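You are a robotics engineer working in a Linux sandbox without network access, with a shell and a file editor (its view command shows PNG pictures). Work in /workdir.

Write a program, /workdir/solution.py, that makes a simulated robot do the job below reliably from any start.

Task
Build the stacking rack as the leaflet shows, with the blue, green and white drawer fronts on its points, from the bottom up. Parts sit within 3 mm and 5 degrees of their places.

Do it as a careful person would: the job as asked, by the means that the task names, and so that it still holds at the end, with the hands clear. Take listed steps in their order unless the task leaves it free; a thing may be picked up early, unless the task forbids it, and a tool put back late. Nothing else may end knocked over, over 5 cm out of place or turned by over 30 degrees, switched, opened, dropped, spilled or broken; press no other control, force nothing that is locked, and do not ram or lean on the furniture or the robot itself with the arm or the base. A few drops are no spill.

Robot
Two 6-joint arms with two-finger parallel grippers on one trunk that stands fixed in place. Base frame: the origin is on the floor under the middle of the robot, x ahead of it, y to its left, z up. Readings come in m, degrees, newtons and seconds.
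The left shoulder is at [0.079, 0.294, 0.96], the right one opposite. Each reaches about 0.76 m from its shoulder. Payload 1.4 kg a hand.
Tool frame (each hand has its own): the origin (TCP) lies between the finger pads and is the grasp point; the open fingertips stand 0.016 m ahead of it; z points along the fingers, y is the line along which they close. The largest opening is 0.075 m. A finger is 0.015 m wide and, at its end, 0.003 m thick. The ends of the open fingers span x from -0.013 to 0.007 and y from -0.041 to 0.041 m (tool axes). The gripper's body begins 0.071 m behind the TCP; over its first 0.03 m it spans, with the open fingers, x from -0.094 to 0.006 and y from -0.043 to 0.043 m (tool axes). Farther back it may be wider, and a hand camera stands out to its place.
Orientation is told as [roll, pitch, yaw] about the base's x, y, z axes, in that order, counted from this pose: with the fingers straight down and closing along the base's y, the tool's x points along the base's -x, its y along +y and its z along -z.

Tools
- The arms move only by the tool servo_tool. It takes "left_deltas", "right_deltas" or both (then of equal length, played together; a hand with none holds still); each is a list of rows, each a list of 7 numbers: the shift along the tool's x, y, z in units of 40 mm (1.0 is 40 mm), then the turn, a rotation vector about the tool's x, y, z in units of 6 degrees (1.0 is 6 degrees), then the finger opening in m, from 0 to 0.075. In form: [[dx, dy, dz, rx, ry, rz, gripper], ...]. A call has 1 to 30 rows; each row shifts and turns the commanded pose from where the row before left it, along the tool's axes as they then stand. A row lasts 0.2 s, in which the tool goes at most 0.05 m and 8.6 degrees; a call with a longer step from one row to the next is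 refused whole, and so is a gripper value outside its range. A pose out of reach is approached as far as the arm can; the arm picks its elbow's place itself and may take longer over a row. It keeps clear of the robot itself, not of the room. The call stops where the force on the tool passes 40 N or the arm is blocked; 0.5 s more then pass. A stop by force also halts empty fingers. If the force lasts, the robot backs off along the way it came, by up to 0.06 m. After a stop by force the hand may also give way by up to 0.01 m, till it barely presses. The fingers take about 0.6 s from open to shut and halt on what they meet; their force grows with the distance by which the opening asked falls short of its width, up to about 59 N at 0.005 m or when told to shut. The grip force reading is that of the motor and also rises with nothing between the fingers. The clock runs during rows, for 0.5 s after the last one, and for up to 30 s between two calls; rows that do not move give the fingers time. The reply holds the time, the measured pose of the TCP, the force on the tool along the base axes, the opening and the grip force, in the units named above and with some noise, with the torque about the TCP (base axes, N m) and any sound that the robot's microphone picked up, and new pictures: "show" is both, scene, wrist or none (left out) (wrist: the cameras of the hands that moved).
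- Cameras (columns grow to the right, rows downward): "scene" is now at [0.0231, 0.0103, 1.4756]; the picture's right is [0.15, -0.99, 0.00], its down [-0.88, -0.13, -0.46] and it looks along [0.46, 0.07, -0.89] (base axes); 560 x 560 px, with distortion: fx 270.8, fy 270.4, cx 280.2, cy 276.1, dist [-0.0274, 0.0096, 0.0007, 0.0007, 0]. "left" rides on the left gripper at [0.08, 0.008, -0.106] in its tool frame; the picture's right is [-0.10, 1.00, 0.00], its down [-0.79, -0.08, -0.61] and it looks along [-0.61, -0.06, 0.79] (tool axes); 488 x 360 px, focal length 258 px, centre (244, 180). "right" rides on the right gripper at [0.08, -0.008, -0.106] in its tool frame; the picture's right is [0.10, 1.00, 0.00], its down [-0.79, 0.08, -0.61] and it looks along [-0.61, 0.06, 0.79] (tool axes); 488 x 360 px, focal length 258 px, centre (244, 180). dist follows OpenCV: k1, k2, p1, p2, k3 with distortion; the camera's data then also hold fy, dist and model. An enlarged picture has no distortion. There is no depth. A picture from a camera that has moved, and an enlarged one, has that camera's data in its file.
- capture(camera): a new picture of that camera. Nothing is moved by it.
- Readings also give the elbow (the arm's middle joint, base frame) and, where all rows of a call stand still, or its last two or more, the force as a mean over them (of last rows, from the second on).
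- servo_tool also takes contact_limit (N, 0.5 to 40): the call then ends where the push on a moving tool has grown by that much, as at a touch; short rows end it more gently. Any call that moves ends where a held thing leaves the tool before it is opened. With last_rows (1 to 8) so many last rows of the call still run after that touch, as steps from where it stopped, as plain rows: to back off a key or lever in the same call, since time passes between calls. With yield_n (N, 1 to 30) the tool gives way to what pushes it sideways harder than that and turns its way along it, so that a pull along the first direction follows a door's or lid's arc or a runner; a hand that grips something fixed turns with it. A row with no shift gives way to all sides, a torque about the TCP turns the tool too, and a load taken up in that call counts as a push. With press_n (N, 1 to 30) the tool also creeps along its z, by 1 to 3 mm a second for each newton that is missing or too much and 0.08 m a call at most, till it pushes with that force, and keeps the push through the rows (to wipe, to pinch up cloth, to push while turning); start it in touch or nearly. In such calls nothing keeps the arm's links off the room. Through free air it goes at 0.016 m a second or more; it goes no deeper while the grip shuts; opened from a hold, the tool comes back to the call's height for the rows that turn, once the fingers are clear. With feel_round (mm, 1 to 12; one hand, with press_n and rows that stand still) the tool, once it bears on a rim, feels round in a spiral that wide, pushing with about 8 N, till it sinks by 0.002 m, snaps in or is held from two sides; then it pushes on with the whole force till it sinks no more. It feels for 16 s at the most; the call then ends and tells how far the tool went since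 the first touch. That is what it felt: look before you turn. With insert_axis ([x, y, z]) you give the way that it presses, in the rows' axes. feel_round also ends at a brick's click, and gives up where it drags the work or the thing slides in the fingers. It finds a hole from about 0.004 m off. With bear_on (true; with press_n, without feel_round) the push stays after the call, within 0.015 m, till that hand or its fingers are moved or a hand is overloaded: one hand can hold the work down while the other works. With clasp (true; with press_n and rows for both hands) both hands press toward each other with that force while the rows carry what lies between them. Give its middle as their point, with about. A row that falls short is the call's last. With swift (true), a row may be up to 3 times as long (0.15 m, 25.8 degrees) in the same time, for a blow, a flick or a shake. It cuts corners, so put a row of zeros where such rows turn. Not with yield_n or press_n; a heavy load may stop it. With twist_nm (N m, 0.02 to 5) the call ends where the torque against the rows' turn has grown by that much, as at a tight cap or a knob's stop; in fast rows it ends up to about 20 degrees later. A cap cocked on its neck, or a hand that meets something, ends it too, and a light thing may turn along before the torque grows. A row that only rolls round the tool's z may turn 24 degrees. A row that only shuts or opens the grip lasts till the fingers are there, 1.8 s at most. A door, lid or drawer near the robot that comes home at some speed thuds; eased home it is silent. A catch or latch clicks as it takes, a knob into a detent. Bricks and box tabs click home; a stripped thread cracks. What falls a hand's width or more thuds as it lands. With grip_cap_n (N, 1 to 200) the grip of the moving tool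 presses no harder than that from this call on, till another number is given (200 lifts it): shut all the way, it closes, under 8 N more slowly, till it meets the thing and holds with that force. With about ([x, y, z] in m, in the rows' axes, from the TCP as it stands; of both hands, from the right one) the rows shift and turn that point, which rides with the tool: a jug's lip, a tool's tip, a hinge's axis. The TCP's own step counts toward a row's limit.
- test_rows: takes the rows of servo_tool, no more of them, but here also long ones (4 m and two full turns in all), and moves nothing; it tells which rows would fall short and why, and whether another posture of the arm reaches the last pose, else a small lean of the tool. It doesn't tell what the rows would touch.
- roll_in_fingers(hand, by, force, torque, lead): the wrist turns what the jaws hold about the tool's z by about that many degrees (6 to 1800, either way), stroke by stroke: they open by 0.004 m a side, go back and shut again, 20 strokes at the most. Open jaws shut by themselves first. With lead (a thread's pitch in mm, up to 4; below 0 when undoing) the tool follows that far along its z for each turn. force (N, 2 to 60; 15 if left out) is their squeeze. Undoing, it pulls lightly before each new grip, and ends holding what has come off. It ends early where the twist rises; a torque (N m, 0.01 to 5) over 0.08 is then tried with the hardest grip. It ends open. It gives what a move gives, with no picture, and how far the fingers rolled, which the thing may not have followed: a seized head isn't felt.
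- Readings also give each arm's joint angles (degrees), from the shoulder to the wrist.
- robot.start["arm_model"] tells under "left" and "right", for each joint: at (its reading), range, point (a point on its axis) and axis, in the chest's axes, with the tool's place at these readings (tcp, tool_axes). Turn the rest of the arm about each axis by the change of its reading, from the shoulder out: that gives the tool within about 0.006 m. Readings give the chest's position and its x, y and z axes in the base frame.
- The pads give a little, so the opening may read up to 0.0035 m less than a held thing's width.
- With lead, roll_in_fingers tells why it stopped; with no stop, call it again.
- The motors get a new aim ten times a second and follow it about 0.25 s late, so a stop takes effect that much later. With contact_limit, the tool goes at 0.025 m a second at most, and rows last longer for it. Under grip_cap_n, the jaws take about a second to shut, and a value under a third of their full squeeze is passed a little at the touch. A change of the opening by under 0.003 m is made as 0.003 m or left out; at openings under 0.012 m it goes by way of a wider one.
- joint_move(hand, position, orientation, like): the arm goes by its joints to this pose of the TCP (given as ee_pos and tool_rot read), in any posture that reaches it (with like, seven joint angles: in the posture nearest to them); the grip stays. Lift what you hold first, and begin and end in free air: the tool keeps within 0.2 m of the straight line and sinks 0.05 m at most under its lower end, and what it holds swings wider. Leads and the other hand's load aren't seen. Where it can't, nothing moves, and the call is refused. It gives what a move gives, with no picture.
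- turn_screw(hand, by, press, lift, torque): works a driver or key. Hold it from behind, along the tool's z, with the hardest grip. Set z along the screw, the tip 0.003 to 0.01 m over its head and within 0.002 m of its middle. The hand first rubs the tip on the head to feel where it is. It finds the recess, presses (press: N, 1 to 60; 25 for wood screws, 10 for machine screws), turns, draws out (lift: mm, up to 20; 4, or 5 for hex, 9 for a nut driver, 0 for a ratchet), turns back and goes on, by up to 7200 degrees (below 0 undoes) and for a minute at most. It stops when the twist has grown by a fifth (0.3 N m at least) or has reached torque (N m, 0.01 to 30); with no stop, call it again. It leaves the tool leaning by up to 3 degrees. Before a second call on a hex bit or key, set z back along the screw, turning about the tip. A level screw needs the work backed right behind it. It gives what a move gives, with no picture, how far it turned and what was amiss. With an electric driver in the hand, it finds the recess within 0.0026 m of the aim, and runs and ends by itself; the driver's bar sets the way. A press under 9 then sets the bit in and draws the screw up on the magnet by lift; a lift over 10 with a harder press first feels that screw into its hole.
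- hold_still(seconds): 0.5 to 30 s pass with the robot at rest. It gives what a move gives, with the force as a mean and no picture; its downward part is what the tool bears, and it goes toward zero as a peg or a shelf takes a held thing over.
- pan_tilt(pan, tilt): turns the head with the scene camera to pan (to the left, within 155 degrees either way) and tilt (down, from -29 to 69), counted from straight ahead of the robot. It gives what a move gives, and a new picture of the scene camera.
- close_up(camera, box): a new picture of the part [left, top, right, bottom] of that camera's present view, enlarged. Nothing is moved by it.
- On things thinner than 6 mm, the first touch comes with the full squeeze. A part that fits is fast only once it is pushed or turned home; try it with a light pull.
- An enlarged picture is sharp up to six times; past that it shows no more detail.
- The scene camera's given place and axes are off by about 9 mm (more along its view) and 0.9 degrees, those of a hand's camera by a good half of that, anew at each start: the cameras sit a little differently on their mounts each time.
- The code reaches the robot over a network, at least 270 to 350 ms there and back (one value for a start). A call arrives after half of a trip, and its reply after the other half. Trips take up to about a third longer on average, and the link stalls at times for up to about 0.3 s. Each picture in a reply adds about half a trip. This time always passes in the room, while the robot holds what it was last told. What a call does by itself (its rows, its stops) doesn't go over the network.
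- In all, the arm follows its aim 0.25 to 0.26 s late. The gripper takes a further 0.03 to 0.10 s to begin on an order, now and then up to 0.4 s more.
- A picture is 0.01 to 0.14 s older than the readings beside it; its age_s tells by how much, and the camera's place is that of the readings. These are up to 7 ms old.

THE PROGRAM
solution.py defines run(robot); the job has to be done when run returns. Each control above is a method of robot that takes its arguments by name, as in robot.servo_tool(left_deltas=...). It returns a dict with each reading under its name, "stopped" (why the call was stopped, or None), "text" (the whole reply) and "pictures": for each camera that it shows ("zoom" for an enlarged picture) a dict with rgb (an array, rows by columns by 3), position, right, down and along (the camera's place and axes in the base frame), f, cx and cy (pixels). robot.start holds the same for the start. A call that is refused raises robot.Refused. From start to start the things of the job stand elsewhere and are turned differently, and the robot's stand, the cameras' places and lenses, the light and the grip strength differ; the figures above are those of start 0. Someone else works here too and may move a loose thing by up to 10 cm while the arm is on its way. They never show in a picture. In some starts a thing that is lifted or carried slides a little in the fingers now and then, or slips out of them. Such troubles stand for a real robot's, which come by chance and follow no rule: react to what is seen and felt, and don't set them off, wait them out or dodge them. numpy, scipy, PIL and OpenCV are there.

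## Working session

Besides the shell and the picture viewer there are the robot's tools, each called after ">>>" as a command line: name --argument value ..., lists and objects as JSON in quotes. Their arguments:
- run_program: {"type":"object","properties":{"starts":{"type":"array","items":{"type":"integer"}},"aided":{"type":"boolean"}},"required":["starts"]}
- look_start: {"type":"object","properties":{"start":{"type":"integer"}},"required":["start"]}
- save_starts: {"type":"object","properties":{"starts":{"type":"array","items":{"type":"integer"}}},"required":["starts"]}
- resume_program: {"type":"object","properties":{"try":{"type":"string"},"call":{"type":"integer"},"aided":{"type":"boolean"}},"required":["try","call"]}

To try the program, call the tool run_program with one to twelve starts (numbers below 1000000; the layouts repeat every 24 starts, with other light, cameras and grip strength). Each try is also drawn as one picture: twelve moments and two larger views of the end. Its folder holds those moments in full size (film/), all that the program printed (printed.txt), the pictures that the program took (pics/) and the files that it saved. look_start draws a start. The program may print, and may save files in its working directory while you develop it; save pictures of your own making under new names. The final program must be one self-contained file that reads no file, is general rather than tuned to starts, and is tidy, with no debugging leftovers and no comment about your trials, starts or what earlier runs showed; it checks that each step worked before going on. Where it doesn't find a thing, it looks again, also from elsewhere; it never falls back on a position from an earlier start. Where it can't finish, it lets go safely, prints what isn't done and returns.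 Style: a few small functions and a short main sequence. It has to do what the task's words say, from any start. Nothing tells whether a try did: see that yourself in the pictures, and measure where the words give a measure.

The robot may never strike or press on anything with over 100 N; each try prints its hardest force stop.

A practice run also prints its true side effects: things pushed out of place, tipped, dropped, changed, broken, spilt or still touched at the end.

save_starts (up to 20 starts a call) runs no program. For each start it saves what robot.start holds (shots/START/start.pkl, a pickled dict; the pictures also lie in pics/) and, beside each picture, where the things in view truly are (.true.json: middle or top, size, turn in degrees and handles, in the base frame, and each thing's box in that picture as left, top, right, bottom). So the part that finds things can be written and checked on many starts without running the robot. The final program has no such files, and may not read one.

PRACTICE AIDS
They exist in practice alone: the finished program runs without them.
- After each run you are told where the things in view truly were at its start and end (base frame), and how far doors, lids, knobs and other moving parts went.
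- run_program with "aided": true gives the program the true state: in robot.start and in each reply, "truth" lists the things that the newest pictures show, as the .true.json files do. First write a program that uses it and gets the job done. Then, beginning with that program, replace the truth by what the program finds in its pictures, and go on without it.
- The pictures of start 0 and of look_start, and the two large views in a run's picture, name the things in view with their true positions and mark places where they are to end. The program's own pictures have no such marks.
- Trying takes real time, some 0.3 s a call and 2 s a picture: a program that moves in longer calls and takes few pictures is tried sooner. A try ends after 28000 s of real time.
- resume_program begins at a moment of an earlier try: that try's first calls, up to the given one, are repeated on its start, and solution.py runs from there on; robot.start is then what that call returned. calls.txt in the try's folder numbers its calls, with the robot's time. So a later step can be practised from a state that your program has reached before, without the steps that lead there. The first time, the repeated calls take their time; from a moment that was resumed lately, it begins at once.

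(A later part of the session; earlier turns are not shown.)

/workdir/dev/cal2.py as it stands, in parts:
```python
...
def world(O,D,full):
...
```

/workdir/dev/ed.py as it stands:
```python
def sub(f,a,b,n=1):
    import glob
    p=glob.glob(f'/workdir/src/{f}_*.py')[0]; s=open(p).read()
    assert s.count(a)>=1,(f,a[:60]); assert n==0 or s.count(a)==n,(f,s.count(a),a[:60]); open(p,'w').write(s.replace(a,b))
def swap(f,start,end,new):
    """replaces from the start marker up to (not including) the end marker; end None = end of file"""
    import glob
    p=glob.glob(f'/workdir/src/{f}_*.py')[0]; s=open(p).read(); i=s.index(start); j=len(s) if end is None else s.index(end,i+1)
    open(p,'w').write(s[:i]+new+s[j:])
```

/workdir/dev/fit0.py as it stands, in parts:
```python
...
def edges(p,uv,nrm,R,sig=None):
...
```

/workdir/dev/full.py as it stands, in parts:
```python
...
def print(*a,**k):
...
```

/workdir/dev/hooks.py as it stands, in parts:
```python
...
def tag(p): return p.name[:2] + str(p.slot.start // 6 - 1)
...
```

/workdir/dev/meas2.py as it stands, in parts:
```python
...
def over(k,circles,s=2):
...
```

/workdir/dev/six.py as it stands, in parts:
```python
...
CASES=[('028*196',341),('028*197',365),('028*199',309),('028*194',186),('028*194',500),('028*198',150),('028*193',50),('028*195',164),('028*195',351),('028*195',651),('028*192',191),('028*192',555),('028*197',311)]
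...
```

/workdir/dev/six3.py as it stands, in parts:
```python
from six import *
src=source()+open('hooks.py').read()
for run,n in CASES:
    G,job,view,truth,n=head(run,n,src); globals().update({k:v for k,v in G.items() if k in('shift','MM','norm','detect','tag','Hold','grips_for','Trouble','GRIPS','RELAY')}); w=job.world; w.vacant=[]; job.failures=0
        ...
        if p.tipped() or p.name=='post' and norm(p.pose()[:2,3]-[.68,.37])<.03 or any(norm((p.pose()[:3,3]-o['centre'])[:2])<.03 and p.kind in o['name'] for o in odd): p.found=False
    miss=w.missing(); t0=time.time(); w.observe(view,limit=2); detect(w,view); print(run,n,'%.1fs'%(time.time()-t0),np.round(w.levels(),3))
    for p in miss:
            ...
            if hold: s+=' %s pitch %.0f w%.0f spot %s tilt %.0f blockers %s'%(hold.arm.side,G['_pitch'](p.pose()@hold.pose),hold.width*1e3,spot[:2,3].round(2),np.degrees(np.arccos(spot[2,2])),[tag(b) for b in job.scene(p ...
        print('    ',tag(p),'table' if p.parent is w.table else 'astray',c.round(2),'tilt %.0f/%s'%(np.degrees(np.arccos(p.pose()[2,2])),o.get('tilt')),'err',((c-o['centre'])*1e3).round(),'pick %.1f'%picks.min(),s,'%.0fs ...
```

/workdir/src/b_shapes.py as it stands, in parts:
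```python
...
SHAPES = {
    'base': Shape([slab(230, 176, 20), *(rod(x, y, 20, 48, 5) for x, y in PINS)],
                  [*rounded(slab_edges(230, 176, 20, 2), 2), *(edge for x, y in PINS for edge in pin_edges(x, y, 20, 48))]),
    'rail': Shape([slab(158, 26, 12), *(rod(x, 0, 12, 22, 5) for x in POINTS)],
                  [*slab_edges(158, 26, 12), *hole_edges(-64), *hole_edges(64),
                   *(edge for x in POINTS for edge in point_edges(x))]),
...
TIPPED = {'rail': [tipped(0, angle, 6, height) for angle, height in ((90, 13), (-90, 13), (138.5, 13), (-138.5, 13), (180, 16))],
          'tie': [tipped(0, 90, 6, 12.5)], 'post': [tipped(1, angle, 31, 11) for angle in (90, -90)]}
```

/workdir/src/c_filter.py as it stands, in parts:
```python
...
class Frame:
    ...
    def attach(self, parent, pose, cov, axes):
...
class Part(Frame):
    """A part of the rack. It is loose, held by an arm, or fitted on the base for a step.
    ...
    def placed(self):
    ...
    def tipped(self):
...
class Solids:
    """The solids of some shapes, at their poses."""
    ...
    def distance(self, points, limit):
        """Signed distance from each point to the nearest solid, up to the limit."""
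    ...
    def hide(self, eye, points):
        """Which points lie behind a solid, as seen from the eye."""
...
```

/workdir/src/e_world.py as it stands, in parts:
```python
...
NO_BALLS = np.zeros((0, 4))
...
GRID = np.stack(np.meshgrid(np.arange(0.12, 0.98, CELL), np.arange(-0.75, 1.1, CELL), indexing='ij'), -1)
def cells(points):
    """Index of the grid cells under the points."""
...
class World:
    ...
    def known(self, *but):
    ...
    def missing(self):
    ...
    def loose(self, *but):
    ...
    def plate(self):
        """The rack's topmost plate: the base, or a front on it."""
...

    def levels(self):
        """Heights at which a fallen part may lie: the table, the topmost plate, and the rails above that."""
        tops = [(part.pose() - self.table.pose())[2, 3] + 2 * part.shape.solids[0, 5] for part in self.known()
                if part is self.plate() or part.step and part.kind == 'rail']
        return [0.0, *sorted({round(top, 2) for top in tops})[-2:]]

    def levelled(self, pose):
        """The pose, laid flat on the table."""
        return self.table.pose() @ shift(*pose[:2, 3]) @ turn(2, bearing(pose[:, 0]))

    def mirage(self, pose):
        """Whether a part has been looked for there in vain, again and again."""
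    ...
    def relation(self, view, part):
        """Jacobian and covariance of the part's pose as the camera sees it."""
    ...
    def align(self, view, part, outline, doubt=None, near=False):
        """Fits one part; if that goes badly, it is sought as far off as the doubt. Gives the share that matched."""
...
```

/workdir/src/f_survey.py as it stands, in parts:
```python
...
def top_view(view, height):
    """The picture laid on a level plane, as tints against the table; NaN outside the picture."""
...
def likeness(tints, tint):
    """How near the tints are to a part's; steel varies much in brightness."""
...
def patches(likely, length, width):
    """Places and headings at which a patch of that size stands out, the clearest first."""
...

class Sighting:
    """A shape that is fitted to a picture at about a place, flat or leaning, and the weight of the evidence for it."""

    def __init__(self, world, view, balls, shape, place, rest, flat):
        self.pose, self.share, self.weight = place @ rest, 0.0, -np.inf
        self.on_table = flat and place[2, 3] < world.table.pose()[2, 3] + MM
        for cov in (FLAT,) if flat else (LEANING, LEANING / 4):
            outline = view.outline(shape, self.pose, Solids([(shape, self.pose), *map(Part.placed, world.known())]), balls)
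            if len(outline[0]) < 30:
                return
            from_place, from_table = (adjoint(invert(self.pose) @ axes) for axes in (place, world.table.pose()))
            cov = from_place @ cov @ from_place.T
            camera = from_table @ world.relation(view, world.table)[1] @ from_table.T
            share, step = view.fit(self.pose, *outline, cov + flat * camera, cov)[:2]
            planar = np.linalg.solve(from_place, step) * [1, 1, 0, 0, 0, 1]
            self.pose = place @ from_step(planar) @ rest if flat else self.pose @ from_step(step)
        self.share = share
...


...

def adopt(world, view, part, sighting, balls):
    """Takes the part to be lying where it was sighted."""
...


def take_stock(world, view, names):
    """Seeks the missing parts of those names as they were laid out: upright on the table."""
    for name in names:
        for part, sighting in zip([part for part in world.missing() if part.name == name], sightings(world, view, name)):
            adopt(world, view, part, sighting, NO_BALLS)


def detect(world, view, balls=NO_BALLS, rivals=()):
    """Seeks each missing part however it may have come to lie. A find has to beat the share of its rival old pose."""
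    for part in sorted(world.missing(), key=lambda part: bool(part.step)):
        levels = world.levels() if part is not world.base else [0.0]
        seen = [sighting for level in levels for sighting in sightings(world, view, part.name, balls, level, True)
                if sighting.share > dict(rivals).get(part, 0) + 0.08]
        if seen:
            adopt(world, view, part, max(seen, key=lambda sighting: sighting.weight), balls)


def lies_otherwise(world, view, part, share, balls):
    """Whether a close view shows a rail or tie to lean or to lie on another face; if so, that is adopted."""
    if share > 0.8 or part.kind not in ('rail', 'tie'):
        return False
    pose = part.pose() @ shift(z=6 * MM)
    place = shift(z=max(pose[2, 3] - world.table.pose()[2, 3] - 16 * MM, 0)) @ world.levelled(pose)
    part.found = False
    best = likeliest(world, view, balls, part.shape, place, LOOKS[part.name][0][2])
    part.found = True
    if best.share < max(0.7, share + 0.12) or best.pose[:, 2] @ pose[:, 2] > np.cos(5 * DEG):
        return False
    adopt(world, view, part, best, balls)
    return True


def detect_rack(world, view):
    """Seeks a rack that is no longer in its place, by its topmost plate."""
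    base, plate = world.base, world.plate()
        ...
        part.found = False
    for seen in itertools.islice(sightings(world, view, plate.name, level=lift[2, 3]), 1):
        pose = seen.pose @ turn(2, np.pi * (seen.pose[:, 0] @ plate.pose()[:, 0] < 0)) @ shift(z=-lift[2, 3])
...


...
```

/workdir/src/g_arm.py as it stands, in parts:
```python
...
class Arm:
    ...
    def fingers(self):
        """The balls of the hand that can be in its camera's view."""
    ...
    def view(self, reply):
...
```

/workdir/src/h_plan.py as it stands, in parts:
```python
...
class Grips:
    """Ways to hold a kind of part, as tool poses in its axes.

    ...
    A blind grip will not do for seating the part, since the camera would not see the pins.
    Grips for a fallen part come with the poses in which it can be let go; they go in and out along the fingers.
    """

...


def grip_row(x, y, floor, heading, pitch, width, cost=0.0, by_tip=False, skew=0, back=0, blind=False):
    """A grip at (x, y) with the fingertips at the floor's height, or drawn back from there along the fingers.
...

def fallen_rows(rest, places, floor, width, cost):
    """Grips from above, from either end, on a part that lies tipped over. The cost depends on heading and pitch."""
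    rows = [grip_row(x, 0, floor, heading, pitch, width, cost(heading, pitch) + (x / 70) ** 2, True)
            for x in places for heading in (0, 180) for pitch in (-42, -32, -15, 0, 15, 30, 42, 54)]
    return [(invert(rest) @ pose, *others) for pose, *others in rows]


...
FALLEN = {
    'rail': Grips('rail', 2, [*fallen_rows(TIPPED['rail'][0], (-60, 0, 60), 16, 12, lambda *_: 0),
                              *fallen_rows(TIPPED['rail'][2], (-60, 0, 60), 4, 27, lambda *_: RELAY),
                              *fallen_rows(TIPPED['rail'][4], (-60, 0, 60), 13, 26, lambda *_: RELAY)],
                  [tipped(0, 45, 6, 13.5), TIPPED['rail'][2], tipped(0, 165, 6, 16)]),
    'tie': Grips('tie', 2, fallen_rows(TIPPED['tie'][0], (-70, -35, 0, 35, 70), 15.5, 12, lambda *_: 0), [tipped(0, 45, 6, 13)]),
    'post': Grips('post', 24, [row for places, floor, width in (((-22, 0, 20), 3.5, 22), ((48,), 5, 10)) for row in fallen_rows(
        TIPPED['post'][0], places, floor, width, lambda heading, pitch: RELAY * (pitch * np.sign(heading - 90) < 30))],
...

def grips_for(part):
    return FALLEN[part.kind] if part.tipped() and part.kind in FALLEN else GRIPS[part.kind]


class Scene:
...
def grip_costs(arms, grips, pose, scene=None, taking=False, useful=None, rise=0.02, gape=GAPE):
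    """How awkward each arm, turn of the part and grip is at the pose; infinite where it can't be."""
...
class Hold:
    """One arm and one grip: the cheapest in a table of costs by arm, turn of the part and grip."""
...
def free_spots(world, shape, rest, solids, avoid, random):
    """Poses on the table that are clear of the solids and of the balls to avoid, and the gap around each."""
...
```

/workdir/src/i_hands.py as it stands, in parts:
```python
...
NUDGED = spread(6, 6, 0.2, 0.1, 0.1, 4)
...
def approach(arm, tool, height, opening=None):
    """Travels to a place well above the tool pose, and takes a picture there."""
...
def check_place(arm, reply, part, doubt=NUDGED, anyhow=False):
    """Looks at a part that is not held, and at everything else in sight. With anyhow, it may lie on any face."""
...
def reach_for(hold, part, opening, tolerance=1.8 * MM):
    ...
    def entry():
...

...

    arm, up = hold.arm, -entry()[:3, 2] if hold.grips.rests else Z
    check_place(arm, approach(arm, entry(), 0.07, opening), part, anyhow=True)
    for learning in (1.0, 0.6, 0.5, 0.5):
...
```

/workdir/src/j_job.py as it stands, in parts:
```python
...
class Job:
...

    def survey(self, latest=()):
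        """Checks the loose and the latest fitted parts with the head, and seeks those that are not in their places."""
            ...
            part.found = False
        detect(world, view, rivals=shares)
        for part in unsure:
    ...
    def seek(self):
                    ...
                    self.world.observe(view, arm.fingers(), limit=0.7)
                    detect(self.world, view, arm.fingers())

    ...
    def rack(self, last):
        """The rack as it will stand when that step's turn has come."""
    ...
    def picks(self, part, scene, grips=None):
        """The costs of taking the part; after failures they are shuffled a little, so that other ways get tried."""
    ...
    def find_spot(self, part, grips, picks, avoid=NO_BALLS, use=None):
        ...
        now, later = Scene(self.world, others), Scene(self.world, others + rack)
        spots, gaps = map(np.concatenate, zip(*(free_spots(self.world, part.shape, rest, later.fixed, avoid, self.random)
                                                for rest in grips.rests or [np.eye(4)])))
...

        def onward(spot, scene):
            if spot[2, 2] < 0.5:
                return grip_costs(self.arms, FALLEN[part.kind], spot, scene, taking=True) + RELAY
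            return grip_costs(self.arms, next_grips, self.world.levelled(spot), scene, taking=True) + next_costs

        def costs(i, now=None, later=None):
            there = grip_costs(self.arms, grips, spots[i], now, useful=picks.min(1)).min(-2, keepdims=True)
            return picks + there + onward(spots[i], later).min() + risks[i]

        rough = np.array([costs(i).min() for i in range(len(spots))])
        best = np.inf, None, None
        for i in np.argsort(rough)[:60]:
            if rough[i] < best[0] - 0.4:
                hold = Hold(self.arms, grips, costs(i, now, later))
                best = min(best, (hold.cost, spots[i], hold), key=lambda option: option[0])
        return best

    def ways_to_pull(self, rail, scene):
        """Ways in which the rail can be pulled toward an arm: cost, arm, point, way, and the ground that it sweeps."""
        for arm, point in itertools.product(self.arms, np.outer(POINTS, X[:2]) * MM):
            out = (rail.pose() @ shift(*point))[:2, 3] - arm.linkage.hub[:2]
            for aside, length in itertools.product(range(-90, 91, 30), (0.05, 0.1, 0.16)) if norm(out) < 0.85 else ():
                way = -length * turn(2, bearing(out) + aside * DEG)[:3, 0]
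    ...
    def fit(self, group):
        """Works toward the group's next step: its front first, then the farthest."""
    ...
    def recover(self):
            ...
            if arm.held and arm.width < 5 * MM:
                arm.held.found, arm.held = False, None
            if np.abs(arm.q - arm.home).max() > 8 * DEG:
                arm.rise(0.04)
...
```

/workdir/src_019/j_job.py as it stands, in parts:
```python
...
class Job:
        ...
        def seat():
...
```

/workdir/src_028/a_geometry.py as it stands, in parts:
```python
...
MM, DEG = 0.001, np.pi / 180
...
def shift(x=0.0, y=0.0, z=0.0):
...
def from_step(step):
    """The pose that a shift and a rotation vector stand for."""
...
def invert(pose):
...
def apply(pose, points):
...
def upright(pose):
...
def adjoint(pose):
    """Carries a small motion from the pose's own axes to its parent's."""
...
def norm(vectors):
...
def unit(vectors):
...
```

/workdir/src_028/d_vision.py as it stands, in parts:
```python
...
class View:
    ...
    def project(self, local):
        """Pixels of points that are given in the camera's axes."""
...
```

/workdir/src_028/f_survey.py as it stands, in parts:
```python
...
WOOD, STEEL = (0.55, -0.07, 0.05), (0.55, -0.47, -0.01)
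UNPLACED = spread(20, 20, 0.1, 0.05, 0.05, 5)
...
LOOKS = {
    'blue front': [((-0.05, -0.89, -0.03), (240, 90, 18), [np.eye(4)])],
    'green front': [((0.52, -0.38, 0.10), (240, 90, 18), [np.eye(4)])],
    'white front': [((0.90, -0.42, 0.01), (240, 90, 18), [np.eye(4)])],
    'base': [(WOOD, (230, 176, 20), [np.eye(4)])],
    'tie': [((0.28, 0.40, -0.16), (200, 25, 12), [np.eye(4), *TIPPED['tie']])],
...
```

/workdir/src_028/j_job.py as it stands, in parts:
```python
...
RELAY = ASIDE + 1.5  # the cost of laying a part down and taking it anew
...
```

```bash
cd /workdir/dev; sed -i "s/src=source()+open('hooks.py').read()/src=source()+open('hooks.py').read()+open('full.py').read()/" six3.py; python3 six3.py
```

```text
028*196 341 14.6s [0.   0.03 0.06]
     po12 table [ 0.39 -0.    0.75] tilt 90/90 err [-1. -0. -0.] pick 0.2 cost 0.7 left pitch 42 w22 spot [0.48 0.59] tilt 0 blockers [] 3s
     po17 astray [0.43 0.24 0.8 ] tilt 92/90 err [ 6.  4. -9.] pick inf  0s
     po18 table [0.49 0.13 0.75] tilt 90/90 err [-1.  0. -0.] pick 0.6 cost inf 6s
028*197 365 6.0s [0.   0.03 0.06]
     po17 astray [0.68 0.19 0.75] tilt 91/90 err [-1. -3. -0.] pick inf  0s
028*199 309 5.6s [0.   0.03 0.06]
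     po16 astray [0.57 0.36 0.82] tilt 0/0 err [-1.  1.  2.] pick 0.3 cost 0.4 left pitch 26 w22 spot [0.55 0.16] tilt 0 blockers [] 1s
028*194 194 5.6s [0.   0.02 0.03]
     ra10 astray [0.38 0.2  0.75] tilt 153/153 err [ 0. -2.  0.] pick 5.5 cost inf 4s
028*194 515 3.3s [0.   0.06 0.11]
     ra10 astray [0.33 0.16 0.75] tilt 176/176 err [ 0. -2.  1.] pick 5.5 cost 16.6 left pitch 13 w26 spot [0.46 0.07] tilt 165 blockers [] 5s
028*198 158 4.7s [0.   0.02 0.03]
     ra11 table [0.49 0.33 0.75] tilt 180/172 err [-0.  2. -4.] pick 5.5 cost 16.8 left pitch 15 w26 spot [ 0.43 -0.03] tilt 165 blockers [] 5s
028*193 50 0.9s [0.   0.02]
     ti4 table [0.39 0.18 0.75] tilt 90/0 err [-123.  -24.  -12.] pick 0.0 cost 0.5 left pitch 15 w12 spot [0.37 0.7 ] tilt 45 blockers [] 1s
028*195 164 5.4s [0.   0.02 0.03]
     ra11 astray [0.42 0.26 0.77] tilt 0/0 err [-2. -1.  2.] pick 0.2 cost 0.5 left pitch 18 w26 spot [0.44 0.05] tilt 0 blockers [] 1s
028*195 351 7.7s [0.   0.03 0.06]
     ra11 astray [0.5  0.29 0.78] tilt 1/0 err [ 48. -49.  16.] pick inf  0s
     po14 astray [0.67 0.45 0.81] tilt 82/0 err [117.  66.  -2.] pick 0.1 cost 0.5 left pitch 47 w22 spot [0.46 0.12] tilt 0 blockers [] 3s
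028*195 651 10.0s [0.   0.11 0.13]
     gr2 astray [0.45 0.34 0.88] tilt 1/0 err [-0. -0. -1.] pick 0.0 cost 0.1 left pitch 10 w22 spot [0.48 0.09] tilt 0 blockers [] 2s
     ra11 astray [0.32 0.3  0.89] tilt 167/0 err [-38.   9.  72.] pick 1.1 cost 1.3 right pitch 78 w12 spot [0.53 0.08] tilt 45 blockers [] 2s
     po14 astray [0.6  0.42 0.88] tilt 91/0 err [48. 34. 68.] pick 0.9 cost 1.0 left pitch 54 w22 spot [0.51 0.11] tilt 0 blockers [] 3s
028*192 191 5.0s [0.   0.03 0.06]
     po18 astray [0.73 0.35 0.8 ] tilt 87/0 err [135.  65. -20.] pick 0.3 cost 0.7 left pitch 67 w22 spot [0.52 0.1 ] tilt 0 blockers [] 3s
028*192 555 2.7s [0.   0.13 0.18]
     ra9 astray [0.43 0.22 0.92] tilt 1/0 err [ 1. -1.  0.] pick 0.0 cost 0.4 left pitch 19 w26 spot [0.53 0.08] tilt 0 blockers [] 1s
028*197 311 12.4s [0.   0.03 0.06]
     po15 table [0.51 0.12 0.75] tilt 90/95 err [  5.  -1. -10.] pick 4.3 cost 4.6 left pitch 42 w22 spot [0.44 0.  ] tilt 0 blockers ['ra6'] 3s
     po17 astray [0.5  0.23 0.73] tilt 93/90 err [ 13.   5. -22.] pick inf  0s
```

```bash
cd /workdir/dev; cat > e_tmp.py <<'P'
from ed import *
swap('f','class Sighting','def adopt','''def supported(world, shape, pose, eye):
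    """The pose, slid a little along the line of sight so that it rests on something; None if there is none such."""
    poses = shift(*np.outer(unit(pose[:3, 3] - eye), sorted(np.arange(-24, 25, 3) * MM, key=abs))) @ pose
    points = apply(poses, shape.edges[:, :3])
    gaps = np.minimum(points[..., 2] - world.table.pose()[2, 3], world.solids().distance(points, 0.03))
    gaps = (gaps - np.abs(shape.edges[:, 12])).min(1)
    return next(iter(poses[(gaps > -2 * MM) & (gaps < 12 * MM)]), None)


class Sighting:
    """A shape that is fitted to a picture at about a place, flat or leaning, and the weight of the evidence for it."""

    def __init__(self, world, view, balls, shape, place, rest, flat):
        self.pose, self.share, self.weight = place @ rest, 0.0, -np.inf
        self.on_table = flat and place[2, 3] < world.table.pose()[2, 3] + MM
        for cov in (FLAT,) if flat else (LEANING, LEANING / 4):
            outline = view.outline(shape, self.pose, Solids([(shape, self.pose), *map(Part.placed, world.known())]), balls)
            if len(outline[0]) < 30:
                return
            from_place, from_table = (adjoint(invert(self.pose) @ axes) for axes in (place, world.table.pose()))
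            cov = from_place @ cov @ from_place.T
            camera = from_table @ world.relation(view, world.table)[1] @ from_table.T
            share, step = view.fit(self.pose, *outline, cov + flat * camera, cov)[:2]
            planar = np.linalg.solve(from_place, step) * [1, 1, 0, 0, 0, 1]
            self.pose = place @ from_step(planar) @ rest if flat else self.pose @ from_step(step)
        pose = self.pose if flat or share < 0.65 else supported(world, shape, self.pose, view.camera.pose()[:3, 3])
        if pose is not None:
            self.pose, self.share = pose, share
            self.weight = (share - 0.65 + 0.04 * flat * (1 + rest[2, 2].clip(0))) * len(outline[0])


def likeliest(world, view, balls, shape, place, rests, ways):
    """The best of the poses in which the shape may lie at the place."""
    return max((Sighting(world, view, balls, shape, place, rest, flat) for rest in rests for flat in ways),
               key=lambda sighting: sighting.weight)


def unexplained(world, view, name, middle):
    """Whether a part may be there: in no other, behind no other, and not a known one of its name that is farther off."""
    eye, solids = view.camera.pose()[:3, 3], world.solids()
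    alike = Solids(part.placed() for part in world.known() if part.name == name)
    return solids.distance(middle, 0.1) > 0 and not solids.hide(eye, middle + 6 * MM * Z) and not alike.hide(eye, 2 * middle - eye)


def sightings(world, view, name, balls=NO_BALLS, level=0.0, fallen=False):
    """Where unknown parts of that name lie at that level: found by colour, confirmed by their edges."""
    shape, floor = SHAPES[name.split()[-1]], world.table.pose() @ shift(z=level)
    ways = [True] if name == 'base' or not fallen else [False] if level else [True, False]
    for tint, (length, width, height), rests in LOOKS[name][:1 + fallen]:
        likely = likeness(top_view(view, floor[2, 3] + height * MM), tint) * (world.inland > 0) * (world.leeway > 0.03)
        if level and fallen:
            likely *= norm(GRID - world.base.pose()[:2, 3]) < 0.24
        for place in itertools.islice(patches(likely, length, width), 24):
            if unexplained(world, view, name, apply(floor @ place, np.outer(0.7 * height * MM, Z))):
                seen = likeliest(world, view, balls, shape, floor @ place, rests if fallen else rests[:1], ways)
                if (seen.share > 0.65 and not world.mirage(seen.pose)
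                        and unexplained(world, view, name, apply(seen.pose, shape.solids[:1, :3]))):
                    yield seen


''')
sub('f','LOOKS[part.name][0][2])','LOOKS[part.name][0][2], [True, False])')
sub('h','''def fallen_rows(rest, places, floor, width, cost):
    """Grips from above, from either end, on a part that lies tipped over. The cost depends on heading and pitch."""
    rows = [grip_row(x, 0, floor, heading, pitch, width, cost(heading, pitch) + (x / 70) ** 2, True)
            for x in places for heading in (0, 180) for pitch in (-42, -32, -15, 0, 15, 30, 42, 54)]
    return [(invert(rest) @ pose, *others) for pose, *others in rows]
''','''def fallen_rows(rest, places, floor, width, cost, skews=(0,)):
    """Grips from above, from either end, on a part that lies tipped over. The cost depends on the lean along it."""
    rows = [grip_row(x, 0, floor, heading, pitch, width, cost(pitch if heading else -pitch) + (x / 70) ** 2, True, skew)
            for x in places for heading in (0, 180) for pitch in (-42, -32, -15, 0, 15, 30, 42, 54)
            for skew in skews if pitch > 20 or not skew]
    return [(invert(rest) @ pose, invert(rest) @ swing @ rest, *others) for pose, swing, *others in rows]
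''')
swap('h',"    'post': Grips('post', 24, [row for","}\n\n\ndef grips_for","""    'post': Grips('post', 24, [*fallen_rows(TIPPED['post'][0], (-22, 20), 3.5, 22, lambda lean: RELAY * (lean < 30)),
                               *fallen_rows(TIPPED['post'][0], (0,), 3.5, 22, lambda lean: RELAY * (lean < 30), (-40, 0, 40)),
                               *fallen_rows(TIPPED['post'][0], (48,), 5, 10, lambda lean: RELAY)],
                  [np.eye(4), TIPPED['post'][0]]),
""")
sub('h','lambda *_:','lambda _:',0)
swap('j','''        spots, gaps = map(np.concatenate''','''    def ways_to_pull''','''
        def onward(spot, scene):
            if spot[2, 2] < 0.5:
                return grip_costs(self.arms, FALLEN[part.kind], spot, scene, taking=True) + RELAY
            return grip_costs(self.arms, next_grips, self.world.levelled(spot), scene, taking=True) + next_costs

        def costs(spot, now=None, later=None):
            there = picks + grip_costs(self.arms, grips, spot, now, useful=picks.min(1)).min(-2, keepdims=True)
            return there + onward(spot, later).min() if np.isfinite(there.min()) else there

        best = np.inf, None, None
        for rest in grips.rests or [np.eye(4)]:
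            spots, gaps = free_spots(self.world, part.shape, rest, later.fixed, avoid, self.random)
            risks = 3 * np.exp(-gaps / 0.015) + 2 * np.exp(-self.world.inland[cells(spots[:, :3, 3])] / 0.04)
            rough = risks + [costs(spot).min() for spot in spots]
            for i in np.argsort(rough)[:60]:
                if rough[i] < best[0] - 0.4:
                    hold = Hold(self.arms, grips, costs(spots[i], now, later) + risks[i])
                    best = min(best, (hold.cost, spots[i], hold), key=lambda option: option[0])
        return best

''')
P
python3 e_tmp.py; python3 - <<'P'
s=open('six3.py').read()
s=s.replace("for run,n in CASES:","for run,n in [CASES[int(i)] for i in sys.argv[1:]] or CASES:")
s=s.replace("    miss=w.missing();","    ad=G['adopt']; G['adopt']=lambda w,v,p,s,b:(print('      adopt',tag(p),'share %.2f weight %.0f'%(s.share,s.weight)),ad(w,v,p,s,b))\n    miss=w.missing();")
open('six3.py','w').write(s)
P
python3 six3.py
```

```text
      adopt po12 share 0.84 weight 24
      adopt po17 share 0.87 weight 22
      adopt po18 share 0.80 weight 16
028*196 341 13.4s [0.   0.03 0.06]
     po12 table [ 0.39 -0.    0.75] tilt 90/90 err [-1. -0. -0.] pick 0.2 cost 0.7 left pitch 42 w22 spot [0.48 0.59] tilt 0 blockers [] 3s
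     po17 astray [0.43 0.24 0.8 ] tilt 92/90 err [  6.   4. -10.] pick inf  0s
     po18 table [0.49 0.13 0.75] tilt 90/90 err [-1.  0. -0.] pick 0.6 cost 6.4 left pitch 30 w22 spot [0.5  0.64] tilt 90 blockers [] 2s
      adopt po17 share 0.84 weight 15
028*197 365 4.9s [0.   0.03 0.06]
     po17 astray [0.68 0.19 0.75] tilt 91/90 err [-2. -3.  1.] pick 5.7 cost 6.2 left pitch 56 w22 spot [0.53 0.16] tilt 0 blockers ['ra7'] 1s
      adopt po16 share 0.77 weight 8
028*199 309 4.6s [0.   0.03 0.06]
     po16 astray [0.68 0.32 0.76] tilt 79/0 err [111. -33. -54.] pick inf  0s
      adopt ra10 share 0.98 weight 54
028*194 194 4.3s [0.   0.02 0.03]
     ra10 astray [0.38 0.2  0.75] tilt 154/153 err [-1. -2.  2.] pick 5.5 cost 12.0 left pitch 19 w27 spot [ 0.35 -0.01] tilt 138 blockers [] 4s
      adopt ra10 share 0.99 weight 56
028*194 515 2.9s [0.   0.06 0.11]
     ra10 astray [0.33 0.16 0.75] tilt 176/176 err [ 0. -2.  1.] pick 5.5 cost 16.6 left pitch 13 w26 spot [0.46 0.07] tilt 165 blockers [] 5s
      adopt ra11 share 0.98 weight 56
028*198 158 3.8s [0.   0.02 0.03]
     ra11 table [0.49 0.33 0.75] tilt 180/172 err [-0.  2. -4.] pick 5.5 cost 16.7 left pitch 15 w26 spot [ 0.43 -0.08] tilt 165 blockers [] 4s
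      adopt ti4 share 0.92 weight 59
028*193 50 0.8s [0.   0.02]
     ti4 table [0.39 0.18 0.75] tilt 90/0 err [-123.  -24.  -12.] pick 0.0 cost 0.5 left pitch 15 w12 spot [0.37 0.7 ] tilt 45 blockers [] 0s
      adopt ra11 share 0.93 weight 37
028*195 164 4.8s [0.   0.02 0.03]
     ra11 table [0.51 0.47 0.75] tilt 139/138 err [-1.  1.  0.] pick 6.7 cost 12.4 left pitch 30 w27 spot [0.39 0.02] tilt 138 blockers [] 1s
      adopt ra11 share 0.80 weight 24
      adopt po14 share 0.66 weight 1
028*195 351 6.5s [0.   0.03 0.06]
     ra11 astray [0.5  0.28 0.79] tilt 1/0 err [ 44. -52. -17.] pick inf  0s
     po14 astray [ 0.79 -0.24  0.8 ] tilt 17/0 err [175. -87.  14.] pick inf  0s
      adopt gr2 share 0.99 weight 56
      adopt ra11 share 0.75 weight 18
      adopt po14 share 0.71 weight 4
028*195 651 7.9s [0.   0.11 0.13]
     gr2 astray [0.45 0.34 0.88] tilt 1/0 err [-0. -0. -1.] pick 0.0 cost 0.1 left pitch 10 w22 spot [0.48 0.09] tilt 0 blockers [] 2s
     ra11 astray [0.37 0.34 0.88] tilt 82/0 err [-77.  -3.   6.] pick 0.1 cost 0.4 left pitch 18 w12 spot [ 0.5  -0.02] tilt 45 blockers [] 1s
     po14 astray [0.73 0.43 0.79] tilt 35/0 err [177.  47. -24.] pick inf  0s
      adopt po18 share 0.68 weight 3
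028*192 191 3.7s [0.   0.03 0.06]
     po18 astray [0.39 0.04 0.76] tilt 93/90 err [-2. -6.  9.] pick 0.1 cost 0.5 left pitch 46 w22 spot [0.52 0.09] tilt 0 blockers [] 3s
      adopt ra9 share 0.92 weight 46
028*192 555 1.9s [0.   0.13 0.18]
     ra9 astray [0.43 0.22 0.92] tilt 1/0 err [ 1. -1. -1.] pick 0.0 cost 0.4 left pitch 19 w26 spot [0.53 0.08] tilt 0 blockers [] 1s
      adopt po15 share 0.81 weight 12
      adopt po17 share 0.75 weight 10
028*197 311 9.6s [0.   0.03 0.06]
     po15 table [0.51 0.12 0.75] tilt 90/95 err [  5.  -1. -10.] pick 4.3 cost 4.6 left pitch 42 w22 spot [0.44 0.  ] tilt 0 blockers ['ra6'] 2s
     po17 astray [0.49 0.22 0.75] tilt 92/90 err [ 0. -1. -3.] pick 6.0 cost 7.0 left pitch 44 w10 spot [ 0.43 -0.02] tilt 0 blockers [] 2s
```

```bash
cd /workdir/dev; cat > e_tmp.py <<'P'
from ed import *
swap('e','    def levels','    def levelled','''    def levels(self):
        """Heights at which a fallen part may lie: the table's, and the rack's three topmost."""
        tops = {round(part.step.seat[2, 3] + 2 * part.shape.solids[0, 5], 3) for part in self.known() if part.step}
        return [0.0, *sorted({20 * MM, *tops})[-3:]]

''')
swap('f','def supported','def take_stock','''class Sighting:
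    """A shape's pose in a picture, the share of its edges that match, and the weight of that evidence."""

    def __init__(self, pose, share=0.0, count=1, flat=False):
        self.pose, self.share, self.flat = pose, share, flat
        self.weight = (share - 0.65 + 0.04 * flat * (1 + pose[2, 2].clip(0))) * count


class Search:
    """Looks in one picture for parts of one name whose places are not known."""

    def __init__(self, world, view, name, balls=NO_BALLS):
        self.world, self.view, self.name, self.balls = world, view, name, balls
        self.shape, self.eye = SHAPES[name.split()[-1]], view.camera.pose()[:3, 3]

    def outline(self, pose):
        solids = Solids([(self.shape, pose), *map(Part.placed, self.world.known())])
        return self.view.outline(self.shape, pose, solids, self.balls)

    @functools.cached_property
    def claimed(self):
        """Which pixels lie on the edges of the rack."""
        mask, solids = np.zeros(self.view.size[::-1], np.uint8), self.world.solids()
        for part in self.world.known(*self.world.loose()):
            points, tangents = self.view.outline(*part.placed(), solids, self.balls)
            ends = points[:, None] + tangents[:, None] * [[-2.5 * MM], [2.5 * MM]]
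            pixels = self.view.project(apply(invert(self.view.camera.pose()) @ part.pose(), ends))
            cv2.polylines(mask, list(np.round(pixels).astype(np.int32)), False, 1, 3)
        return mask > 0

    def rested(self, pose, reach):
        """The pose, slid along the line of sight till it bears on both sides of its middle; None if it can't."""
        poses = shift(*np.outer(unit(pose[:3, 3] - self.eye), sorted(np.arange(-reach, reach + MM, 3 * MM), key=abs))) @ pose
        points, solid = self.shape.edges[:, :3], self.shape.solids[0]
        world = apply(poses, points)
        gaps = np.minimum(world[..., 2] - self.world.table.pose()[2, 3], self.world.solids().distance(world, 0.03))
        gaps -= np.abs(self.shape.edges[:, 12]) * (pose[2, 2] < 0.9)
        half = (points - solid[:3])[:, solid[3:6].argmax() * (pose[2, 2] < 0.9)] > 0
        bears = np.maximum(gaps[:, half].min(1), gaps[:, ~half].min(1)) < 12 * MM
        return next(iter(poses[bears & (gaps.min(1) > -2.5 * MM)]), None)

    def flat(self, place, rest):
        """Fits the shape as lying level at about that place."""
        pose, outline = place @ rest, self.outline(place @ rest)
        if len(outline[0]) < 30:
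            return Sighting(pose)
        from_place, from_table = (adjoint(invert(pose) @ axes) for axes in (place, self.world.table.pose()))
        cov = from_place @ FLAT @ from_place.T
        camera = from_table @ self.world.relation(self.view, self.world.table)[1] @ from_table.T
        share, step = self.view.fit(pose, *outline, cov + camera, cov)[:2]
        pose = place @ from_step(adjoint(rest) @ step * [1, 1, 0, 0, 0, 1]) @ rest
        return Sighting(pose, share, len(outline[0]), flat=True)

    def leaning(self, place, rest):
        """Fits the shape as resting anyhow on other things. The rack's own edges are no evidence for it."""
        pose = place @ rest
        for cov in (LEANING, LEANING / 4):
            points, tangents = self.outline(pose)
            u, v = np.round(self.view.project(apply(invert(self.view.camera.pose()) @ pose, points))).astype(int).T
            own = ~self.claimed[v, u]
            if own.sum() < 30:
                return Sighting(pose)
            from_place = adjoint(invert(pose) @ place)
            share, step = self.view.fit(pose, points[own], tangents[own], *[from_place @ cov @ from_place.T] * 2)[:2]
            pose = pose @ from_step(step)
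        rested = self.rested(pose, 24 * MM) if share > 0.65 else None
        return Sighting(pose) if rested is None else Sighting(rested, share, own.sum())

    def anyhow(self, place, rests):
        """The likeliest of all the ways in which a fallen part may lie at the place."""
        level = [self.flat(place, rest) for rest in rests if rest[2, 2] > -0.9]
        level = [seen for seen in level if place[2, 3] < self.world.table.pose()[2, 3] + MM
                 or seen.share > 0.65 and self.rested(seen.pose, 0) is not None]
        return max([*level, *(self.leaning(place, rest) for rest in rests)], key=lambda seen: seen.weight)

    def unexplained(self, middle):
        """Whether a part may be there: in no other, behind no other, and not a known one that is farther off."""
        solids, alike = self.world.solids(), Solids(part.placed() for part in self.world.known() if part.name == self.name)
        return (solids.distance(middle, 0.1) > 0 and not solids.hide(self.eye, middle + 6 * MM * Z)
                and not alike.hide(self.eye, 2 * middle - self.eye))

    def sightings(self, level=0.0, fallen=False):
        """The parts at that level: found by colour, confirmed by their edges."""
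        world, floor = self.world, self.world.table.pose() @ shift(z=level)
        region = (world.inland > 0) & (world.leeway > 0.03)
        if level and fallen:
            region = (np.abs((GRID - world.base.pose()[:2, 3]) @ world.base.pose()[:2, :2]) < [0.22, 0.19]).all(-1)
        for tint, (length, width, height), rests in LOOKS[self.name][:1 + fallen]:
            likely = likeness(top_view(self.view, floor[2, 3] + height * MM), tint) * region
            for place in itertools.islice(patches(likely, length, width), 24):
                if self.unexplained(apply(floor @ place, np.outer(0.7 * height * MM, Z))):
                    seen = self.anyhow(floor @ place, rests) if fallen else self.flat(floor @ place, rests[0])
                    if (seen.share > 0.65 and not world.mirage(seen.pose)
                            and self.unexplained(apply(seen.pose, self.shape.solids[:1, :3]))):
                        yield seen

    def adopt(self, part, seen):
        """Takes the part to be lying where it was sighted."""
        world = self.world
        on_table = seen.flat and seen.pose[2, 3] < world.table.pose()[2, 3] + 19 * MM
        part.attach(world.table if on_table else world.base, seen.pose, UNPLACED if seen.flat else LEANING, upright(seen.pose))
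        part.found, part.step, part.misses, part.laid = True, None, 0, False
        if seen.flat:
            world.align(self.view, part, self.view.outline(*part.placed(), world.solids(), self.balls), near=True)


''')
swap('f','def take_stock','def detect_rack','''def take_stock(world, view, names):
    """Seeks the missing parts of those names as they were laid out: upright on the table."""
    for search in (Search(world, view, name) for name in names):
        for part, seen in zip([part for part in world.missing() if part.name == search.name], search.sightings()):
            search.adopt(part, seen)


def detect(world, view, least, balls=NO_BALLS, rivals=()):
    """Seeks each missing part anywhere. A find needs the least weight, and a better share than its rival old pose."""
    for part in sorted(world.missing(), key=lambda part: bool(part.step)):
        search, fallen = Search(world, view, part.name, balls), part is not world.base and world.base.found
        finds = [seen for level in (world.levels() if fallen else [0.0]) for seen in search.sightings(level, fallen)
                 if seen.weight > least and seen.share > dict(rivals).get(part, 0) + 0.08]
        if finds:
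            search.adopt(part, max(finds, key=lambda seen: seen.weight))


def lies_otherwise(world, view, part, share, balls):
    """Whether a close view shows a rail or tie to lean or to lie on another face; if so, that is adopted."""
    if share > 0.8 or part.kind not in ('rail', 'tie'):
        return False
    search, pose = Search(world, view, part.name, balls), part.pose() @ shift(z=6 * MM)
    place = shift(z=max(pose[2, 3] - world.table.pose()[2, 3] - 16 * MM, 0)) @ world.levelled(pose)
    part.found = False
    seen = search.anyhow(place, LOOKS[part.name][0][2])
    part.found = True
    if seen.share < max(0.7, share + 0.12) or seen.pose[:, 2] @ pose[:, 2] > np.cos(5 * DEG):
        return False
    search.adopt(part, seen)
    return True


''')
sub('f','itertools.islice(sightings(world, view, plate.name, level=lift[2, 3]), 1)','itertools.islice(Search(world, view, plate.name).sightings(lift[2, 3]), 1)')
sub('j','detect(world, view, rivals=shares)','detect(world, view, self.proof(), rivals=shares)')
sub('j','detect(self.world, view, arm.fingers())','detect(self.world, view, self.proof(), arm.fingers())')
sub('j','''    def survey(''','''    def proof(self):
        """The weight of evidence that a find needs; after failures, less will do."""
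        return 12 - 3 * self.failures

    def survey(''')
sub('h','''    Grips for a fallen part come with the poses in which it can be let go; they go in and out along the fingers.''',
'''    Grips for a fallen part go in and out along the fingers. They come with rests: pairs of a pose in which
    the part can be let go, and the one into which it then drops.''')
sub('h',"[tipped(0, 45, 6, 13.5), TIPPED['rail'][2], tipped(0, 165, 6, 16)]),","[(tipped(0, 45, 6, 13.5), np.eye(4)), *((tipped(0, angle, 6, height), TIPPED['rail'][2])\n                                                        for angle, height in ((138.5, 13), (165, 16)))]),")
sub('h',"lambda _: 0), [tipped(0, 45, 6, 13)]),","lambda _: 0),\n                 [(tipped(0, 45, 6, 13), np.eye(4))]),")
sub('h',"[np.eye(4), TIPPED['post'][0]]),","[(rest, rest) for rest in (np.eye(4), TIPPED['post'][0])]),")
swap('j','''        def onward(spot, scene)''','''    def ways_to_pull''','''        def onward(spot, scene):
            if spot[2, 2] < 0.5:
                return grip_costs(self.arms, FALLEN[part.kind], spot, scene, taking=True) + RELAY
            return grip_costs(self.arms, next_grips, spot, scene, taking=True) + next_costs

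        def costs(spot, tilt, now=None, later=None):
            there = picks + grip_costs(self.arms, grips, spot @ tilt, now, useful=picks.min(1)).min(-2, keepdims=True)
            return there + onward(spot, later).min() if np.isfinite(there.min()) else there

        best = np.inf, None, None
        for let, rest in grips.rests or [(np.eye(4), np.eye(4))]:
            tilt, (spots, gaps) = invert(rest) @ let, free_spots(self.world, part.shape, rest, later.fixed, avoid, self.random)
            risks = 3 * np.exp(-gaps / 0.015) + 2 * np.exp(-self.world.inland[cells(spots[:, :3, 3])] / 0.04)
            rough = risks + [costs(spot, tilt).min() for spot in spots]
            for i in np.argsort(rough)[:60]:
                if rough[i] < best[0] - 0.4:
                    hold = Hold(self.arms, grips, costs(spots[i], tilt, now, later) + risks[i])
                    best = min(best, (hold.cost, spots[i] @ tilt, hold), key=lambda option: option[0])
        return best

''')
sub('i',"check_place(arm, approach(arm, entry(), 0.07, opening), part, anyhow=True)","check_place(arm, approach(arm, entry(), 0.07, opening), part, LEANING if part.parent.parent else NUDGED, anyhow=True)")
P
python3 e_tmp.py; python3 - <<'P'
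s=open('six3.py').read()
s=s.replace("""    ad=G['adopt']; G['adopt']=lambda w,v,p,s,b:(print('      adopt',tag(p),'share %.2f weight %.0f'%(s.share,s.weight)),ad(w,v,p,s,b))""","""    ad=G['Search'].adopt; W={}; G['Search'].adopt=lambda me,p,s:(W.update({p:'%.2f/%.0f %s'%(s.share,s.weight,'flat'*s.flat)}),ad(me,p,s))""")
s=s.replace("detect(w,view)","detect(w,view,0)").replace("print('    ',tag(p),'table'","print('    ',tag(p),W[p],'table'").replace(",np.round(w.levels(),3)","")
open('six3.py','w').write(s)
P
python3 six3.py
```

```text
028*196 341 20.1s
     po12 0.84/24 flat table [ 0.39 -0.    0.75] tilt 90/90 err [-1. -0. -0.] pick 0.2 cost 0.7 left pitch 42 w22 spot [0.48 0.59] tilt 0 blockers [] 3s
     po17 0.83/22 flat astray [0.43 0.24 0.81] tilt 90/90 err [ 1.  1. -1.] pick 0.2 cost 6.0 left pitch 30 w22 spot [0.5  0.62] tilt 90 blockers [] 7s
     po18 0.80/16 flat table [0.49 0.13 0.75] tilt 90/90 err [-1.  0. -0.] pick 0.6 cost 6.5 left pitch 30 w22 spot [0.46 0.71] tilt 90 blockers [] 2s
028*197 365 8.4s
     po17 0.84/15  astray [0.68 0.19 0.75] tilt 93/90 err [ 0. -3. -1.] pick 5.8 cost 11.7 left pitch 45 w22 spot [0.66 0.29] tilt 90 blockers ['ra7'] 1s
028*199 309 7.7s
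     po16 0.77/13  astray [0.68 0.32 0.76] tilt 89/0 err [112. -32. -55.] pick inf  0s
028*194 194 5.1s
     ra10 0.98/54  astray [0.38 0.2  0.75] tilt 154/153 err [ 2. -1. -4.] pick 5.6 cost 11.6 left pitch 29 w26 spot [0.41 0.09] tilt 165 blockers [] 2s
028*194 515 5.1s
     ra10 0.99/56  astray [0.33 0.16 0.75] tilt 176/176 err [ 1. -2.  1.] pick 5.5 cost 11.2 left pitch 13 w26 spot [0.46 0.07] tilt 165 blockers [] 2s
028*198 158 5.4s
     ra11 0.83/50 flat astray [0.48 0.33 0.77] tilt 0/172 err [-7. -3. 16.] pick 0.0 cost 0.4 left pitch 18 w26 spot [ 0.43 -0.02] tilt 0 blockers [] 1s
028*193 50 1.1s
     ti4 0.92/59 flat table [0.39 0.18 0.75] tilt 90/0 err [-123.  -24.  -12.] pick 0.0 cost 0.5 left pitch 15 w12 spot [0.37 0.7 ] tilt 45 blockers [] 1s
028*195 164 6.4s
     ra11 0.95/40  astray [0.49 0.44 0.79] tilt 130/0 err [-3. 32. 16.] pick 0.0 cost 0.3 left pitch 41 w12 spot [0.4  0.04] tilt 45 blockers [] 2s
028*195 351 13.9s
     ra11 0.82/19  astray [0.48 0.28 0.81] tilt 141/0 err [ 25. -57.   9.] pick 0.1 cost 0.5 left pitch 55 w12 spot [0.46 0.07] tilt 45 blockers [] 2s
     po14 not found
028*195 651 16.6s
     gr2 0.99/45  astray [0.45 0.34 0.88] tilt 1/0 err [ 0.  0. -1.] pick 0.0 cost 0.2 left pitch 26 w22 spot [ 0.46 -0.06] tilt 0 blockers [] 2s
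     ra11 0.81/22  astray [0.34 0.32 0.85] tilt 166/0 err [-20.  29.  33.] pick 2.6 cost 11.5 left pitch 39 w26 spot [ 0.42 -0.09] tilt 165 blockers [] 8s
     po14 0.70/5  astray [0.44 0.04 0.75] tilt 93/90 err [-1. -2.  0.] pick 0.1 cost 0.5 left pitch 45 w22 spot [0.51 0.11] tilt 0 blockers [] 3s
028*192 191 7.4s
     po18 0.68/3  astray [0.39 0.04 0.75] tilt 98/90 err [ 1. -4.  2.] pick 0.1 cost 0.6 left pitch 50 w22 spot [0.52 0.09] tilt 0 blockers [] 3s
028*192 555 3.9s
     ra9 0.85/50 flat astray [0.43 0.22 0.92] tilt 0/0 err [ 1. -1.  0.] pick 0.0 cost 0.4 left pitch 18 w26 spot [0.53 0.08] tilt 0 blockers [] 1s
028*197 311 18.3s
     po15 0.81/12 flat table [0.51 0.12 0.75] tilt 90/95 err [  5.  -1. -10.] pick 4.3 cost 4.6 left pitch 42 w22 spot [0.44 0.  ] tilt 0 blockers ['ra6'] 3s
     po17 0.71/10 flat table [0.49 0.22 0.75] tilt 90/90 err [-0. -4. -0.] pick 6.0 cost 6.4 left pitch 33 w10 spot [ 0.44 -0.05] tilt 0 blockers [] 2s
```

```bash
cd /workdir/dev; RAW=1 HZ=2 COLS=3 python3 heads.py '028*199:309:.68,.32' '028*199:309:.43,.16' '028*192:191:.39,.04'
```

```text
(no output)
```

View /workdir/v/a.png

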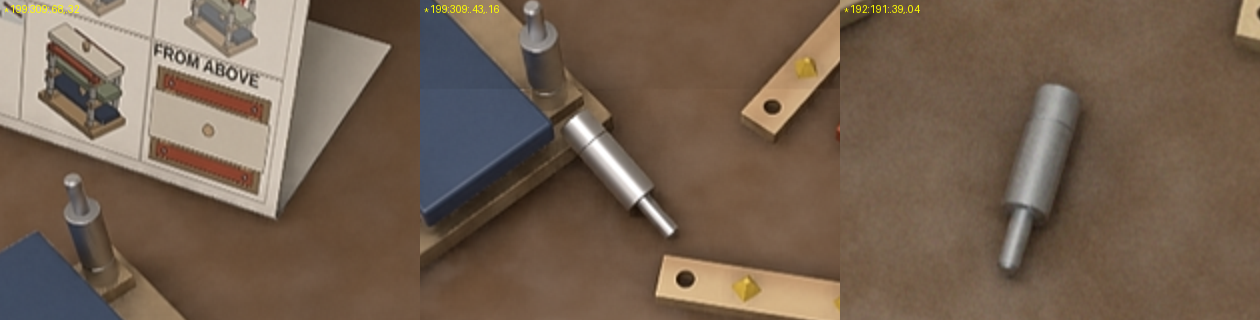

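```bash
cd /workdir/dev; cat > e_tmp.py <<'P'
from ed import *
swap('f','class Sighting','class Search','''class Sighting:
    """A shape's pose in a picture, the share of its edges that match, and the weight of that evidence."""

    def __init__(self, pose, share=0.0, count=1, flat=False, on_table=False):
        self.pose, self.share, self.flat, self.on_table = pose, share, flat, on_table
        self.weight = (share - 0.65 + 0.08 * on_table) * count


''')
sub('f','''        return Sighting(pose, share, len(outline[0]), flat=True)''','''        return Sighting(pose, share, len(outline[0]), True, place[2, 3] < self.world.table.pose()[2, 3] + MM)''')
sub('f','''        level = [seen for seen in level if place[2, 3] < self.world.table.pose()[2, 3] + MM
                 or seen.share > 0.65 and self.rested(seen.pose, 0) is not None]
''','''        level = [seen for seen in level if seen.on_table or seen.share > 0.65 and self.rested(seen.pose, 0) is not None]
''')
swap('f','    def unexplained','def take_stock','''    def unexplained(self, middle, alike):
        """Whether a part may be there: in nothing, behind nothing, and not just one of those alike that is farther off."""
        solids, alike = self.world.solids(), Solids(part.placed() for part in self.world.known() if part.name in alike)
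        return (solids.distance(middle, 0.1) > 0 and self.world.leeway[cells(middle)] > 0.03
                and not solids.hide(self.eye, middle + 6 * MM * Z) and not alike.hide(self.eye, 2 * middle - self.eye))

    def sightings(self, level=0.0, fallen=None):
        """The parts at that level, found by colour and confirmed by their edges.

        They stand upright, unless the pose is given from which one may have fallen.
        """
        world, floor = self.world, self.world.table.pose() @ shift(z=level)
        region = (world.inland > 0) & (world.leeway > 0.03)
        if level and fallen is not None:
            region = (np.abs((GRID - world.base.pose()[:2, 3]) @ world.base.pose()[:2, :2]) < [0.22, 0.19]).all(-1)
        for tint, (length, width, height), rests in LOOKS[self.name][:1 if fallen is None else None]:
            likely = likeness(top_view(self.view, floor[2, 3] + height * MM), tint) * region
            places = (floor @ place for place in itertools.islice(patches(likely, length, width), 24))
            places = (place for place in places if self.unexplained(apply(place, np.outer(0.7 * height * MM, Z)),
                                                                    ['rail', 'base'] if tint is WOOD else [self.name]))
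            for place in places if fallen is None else [*places, shift(z=level) @ world.levelled(fallen)]:
                seen = self.flat(place, rests[0]) if fallen is None else self.anyhow(place, rests)
                if (seen.share > 0.65 and not world.mirage(seen.pose)
                        and self.unexplained(apply(seen.pose, self.shape.solids[:1, :3]), [self.name])):
                    yield seen

    def adopt(self, part, seen):
        """Takes the part to be lying where it was sighted."""
        world = self.world
        part.attach(world.table if seen.on_table else world.base, seen.pose, UNPLACED if seen.flat else LEANING, upright(seen.pose))
        part.found, part.step, part.misses, part.laid = True, None, 0, False
        if seen.flat:
            world.align(self.view, part, self.view.outline(*part.placed(), world.solids(), self.balls), near=True)


''')
sub('f','''        search, fallen = Search(world, view, part.name, balls), part is not world.base and world.base.found
        finds = [seen for level in (world.levels() if fallen else [0.0]) for seen in search.sightings(level, fallen)
                 if seen.weight > least and seen.share > dict(rivals).get(part, 0) + 0.08]
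''','''        search = Search(world, view, part.name, balls)
        finds = [search.sightings(level, part.pose()) for level in world.levels()] if world.base.found else [search.sightings()]
        finds = [seen for seen in itertools.chain(*finds) if seen.weight > least and seen.share > dict(rivals).get(part, 0) + 0.08]
''')
sub('j','''                arm.held.found, arm.held = False, None
''','''                arm.held.attach(self.world.table, arm.held.pose(), UNPLACED, np.eye(4))
                arm.held.found, arm.held = False, None
''')
P
python3 e_tmp.py; python3 six3.py 1 2 3 4 5 7 8 9 10 11 | cut -c1-110
```

```text
028*197 365 10.5s
     po17 0.84/15  astray [0.68 0.19 0.75] tilt 93/90 err [ 0. -3. -1.] pick 5.8 cost 11.7 left pitch 45 w22 s
028*199 309 9.5s
     po16 0.71/11 flat table [0.43 0.17 0.75] tilt 90/109 err [ 8.  4. -8.] pick 5.7 cost 11.7 left pitch 30 w
028*194 194 4.4s
     ra10 0.98/54  astray [0.38 0.2  0.75] tilt 154/153 err [ 2. -1. -4.] pick 5.6 cost 11.6 left pitch 29 w26
028*194 515 3.5s
     ra10 0.99/56  astray [0.33 0.16 0.75] tilt 176/176 err [ 1. -2.  1.] pick 5.5 cost 11.2 left pitch 13 w26
028*198 158 3.8s
     ra11 0.98/50  astray [0.49 0.33 0.75] tilt 174/172 err [-2. -1. -1.] pick 5.5 cost 11.3 left pitch 21 w26
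028*195 164 4.4s
     ra11 0.93/42 flat table [0.51 0.47 0.75] tilt 139/138 err [-1.  1.  0.] pick 6.7 cost 12.4 left pitch 30 
028*195 351 12.0s
     ra11 not found
     po14 not found
028*195 651 14.6s
     gr2 0.99/45  astray [0.45 0.34 0.88] tilt 1/0 err [ 0.  0. -1.] pick 0.0 cost 0.2 left pitch 26 w22 spot 
     ra11 not found
     po14 0.70/5  astray [0.44 0.04 0.75] tilt 93/90 err [-1. -2.  0.] pick 0.1 cost 0.5 left pitch 45 w22 spo
028*192 191 7.4s
     po18 0.68/3  astray [0.39 0.04 0.75] tilt 98/90 err [ 1. -4.  2.] pick 0.1 cost 0.6 left pitch 50 w22 spo
028*192 555 2.5s
     ra9 not found
```

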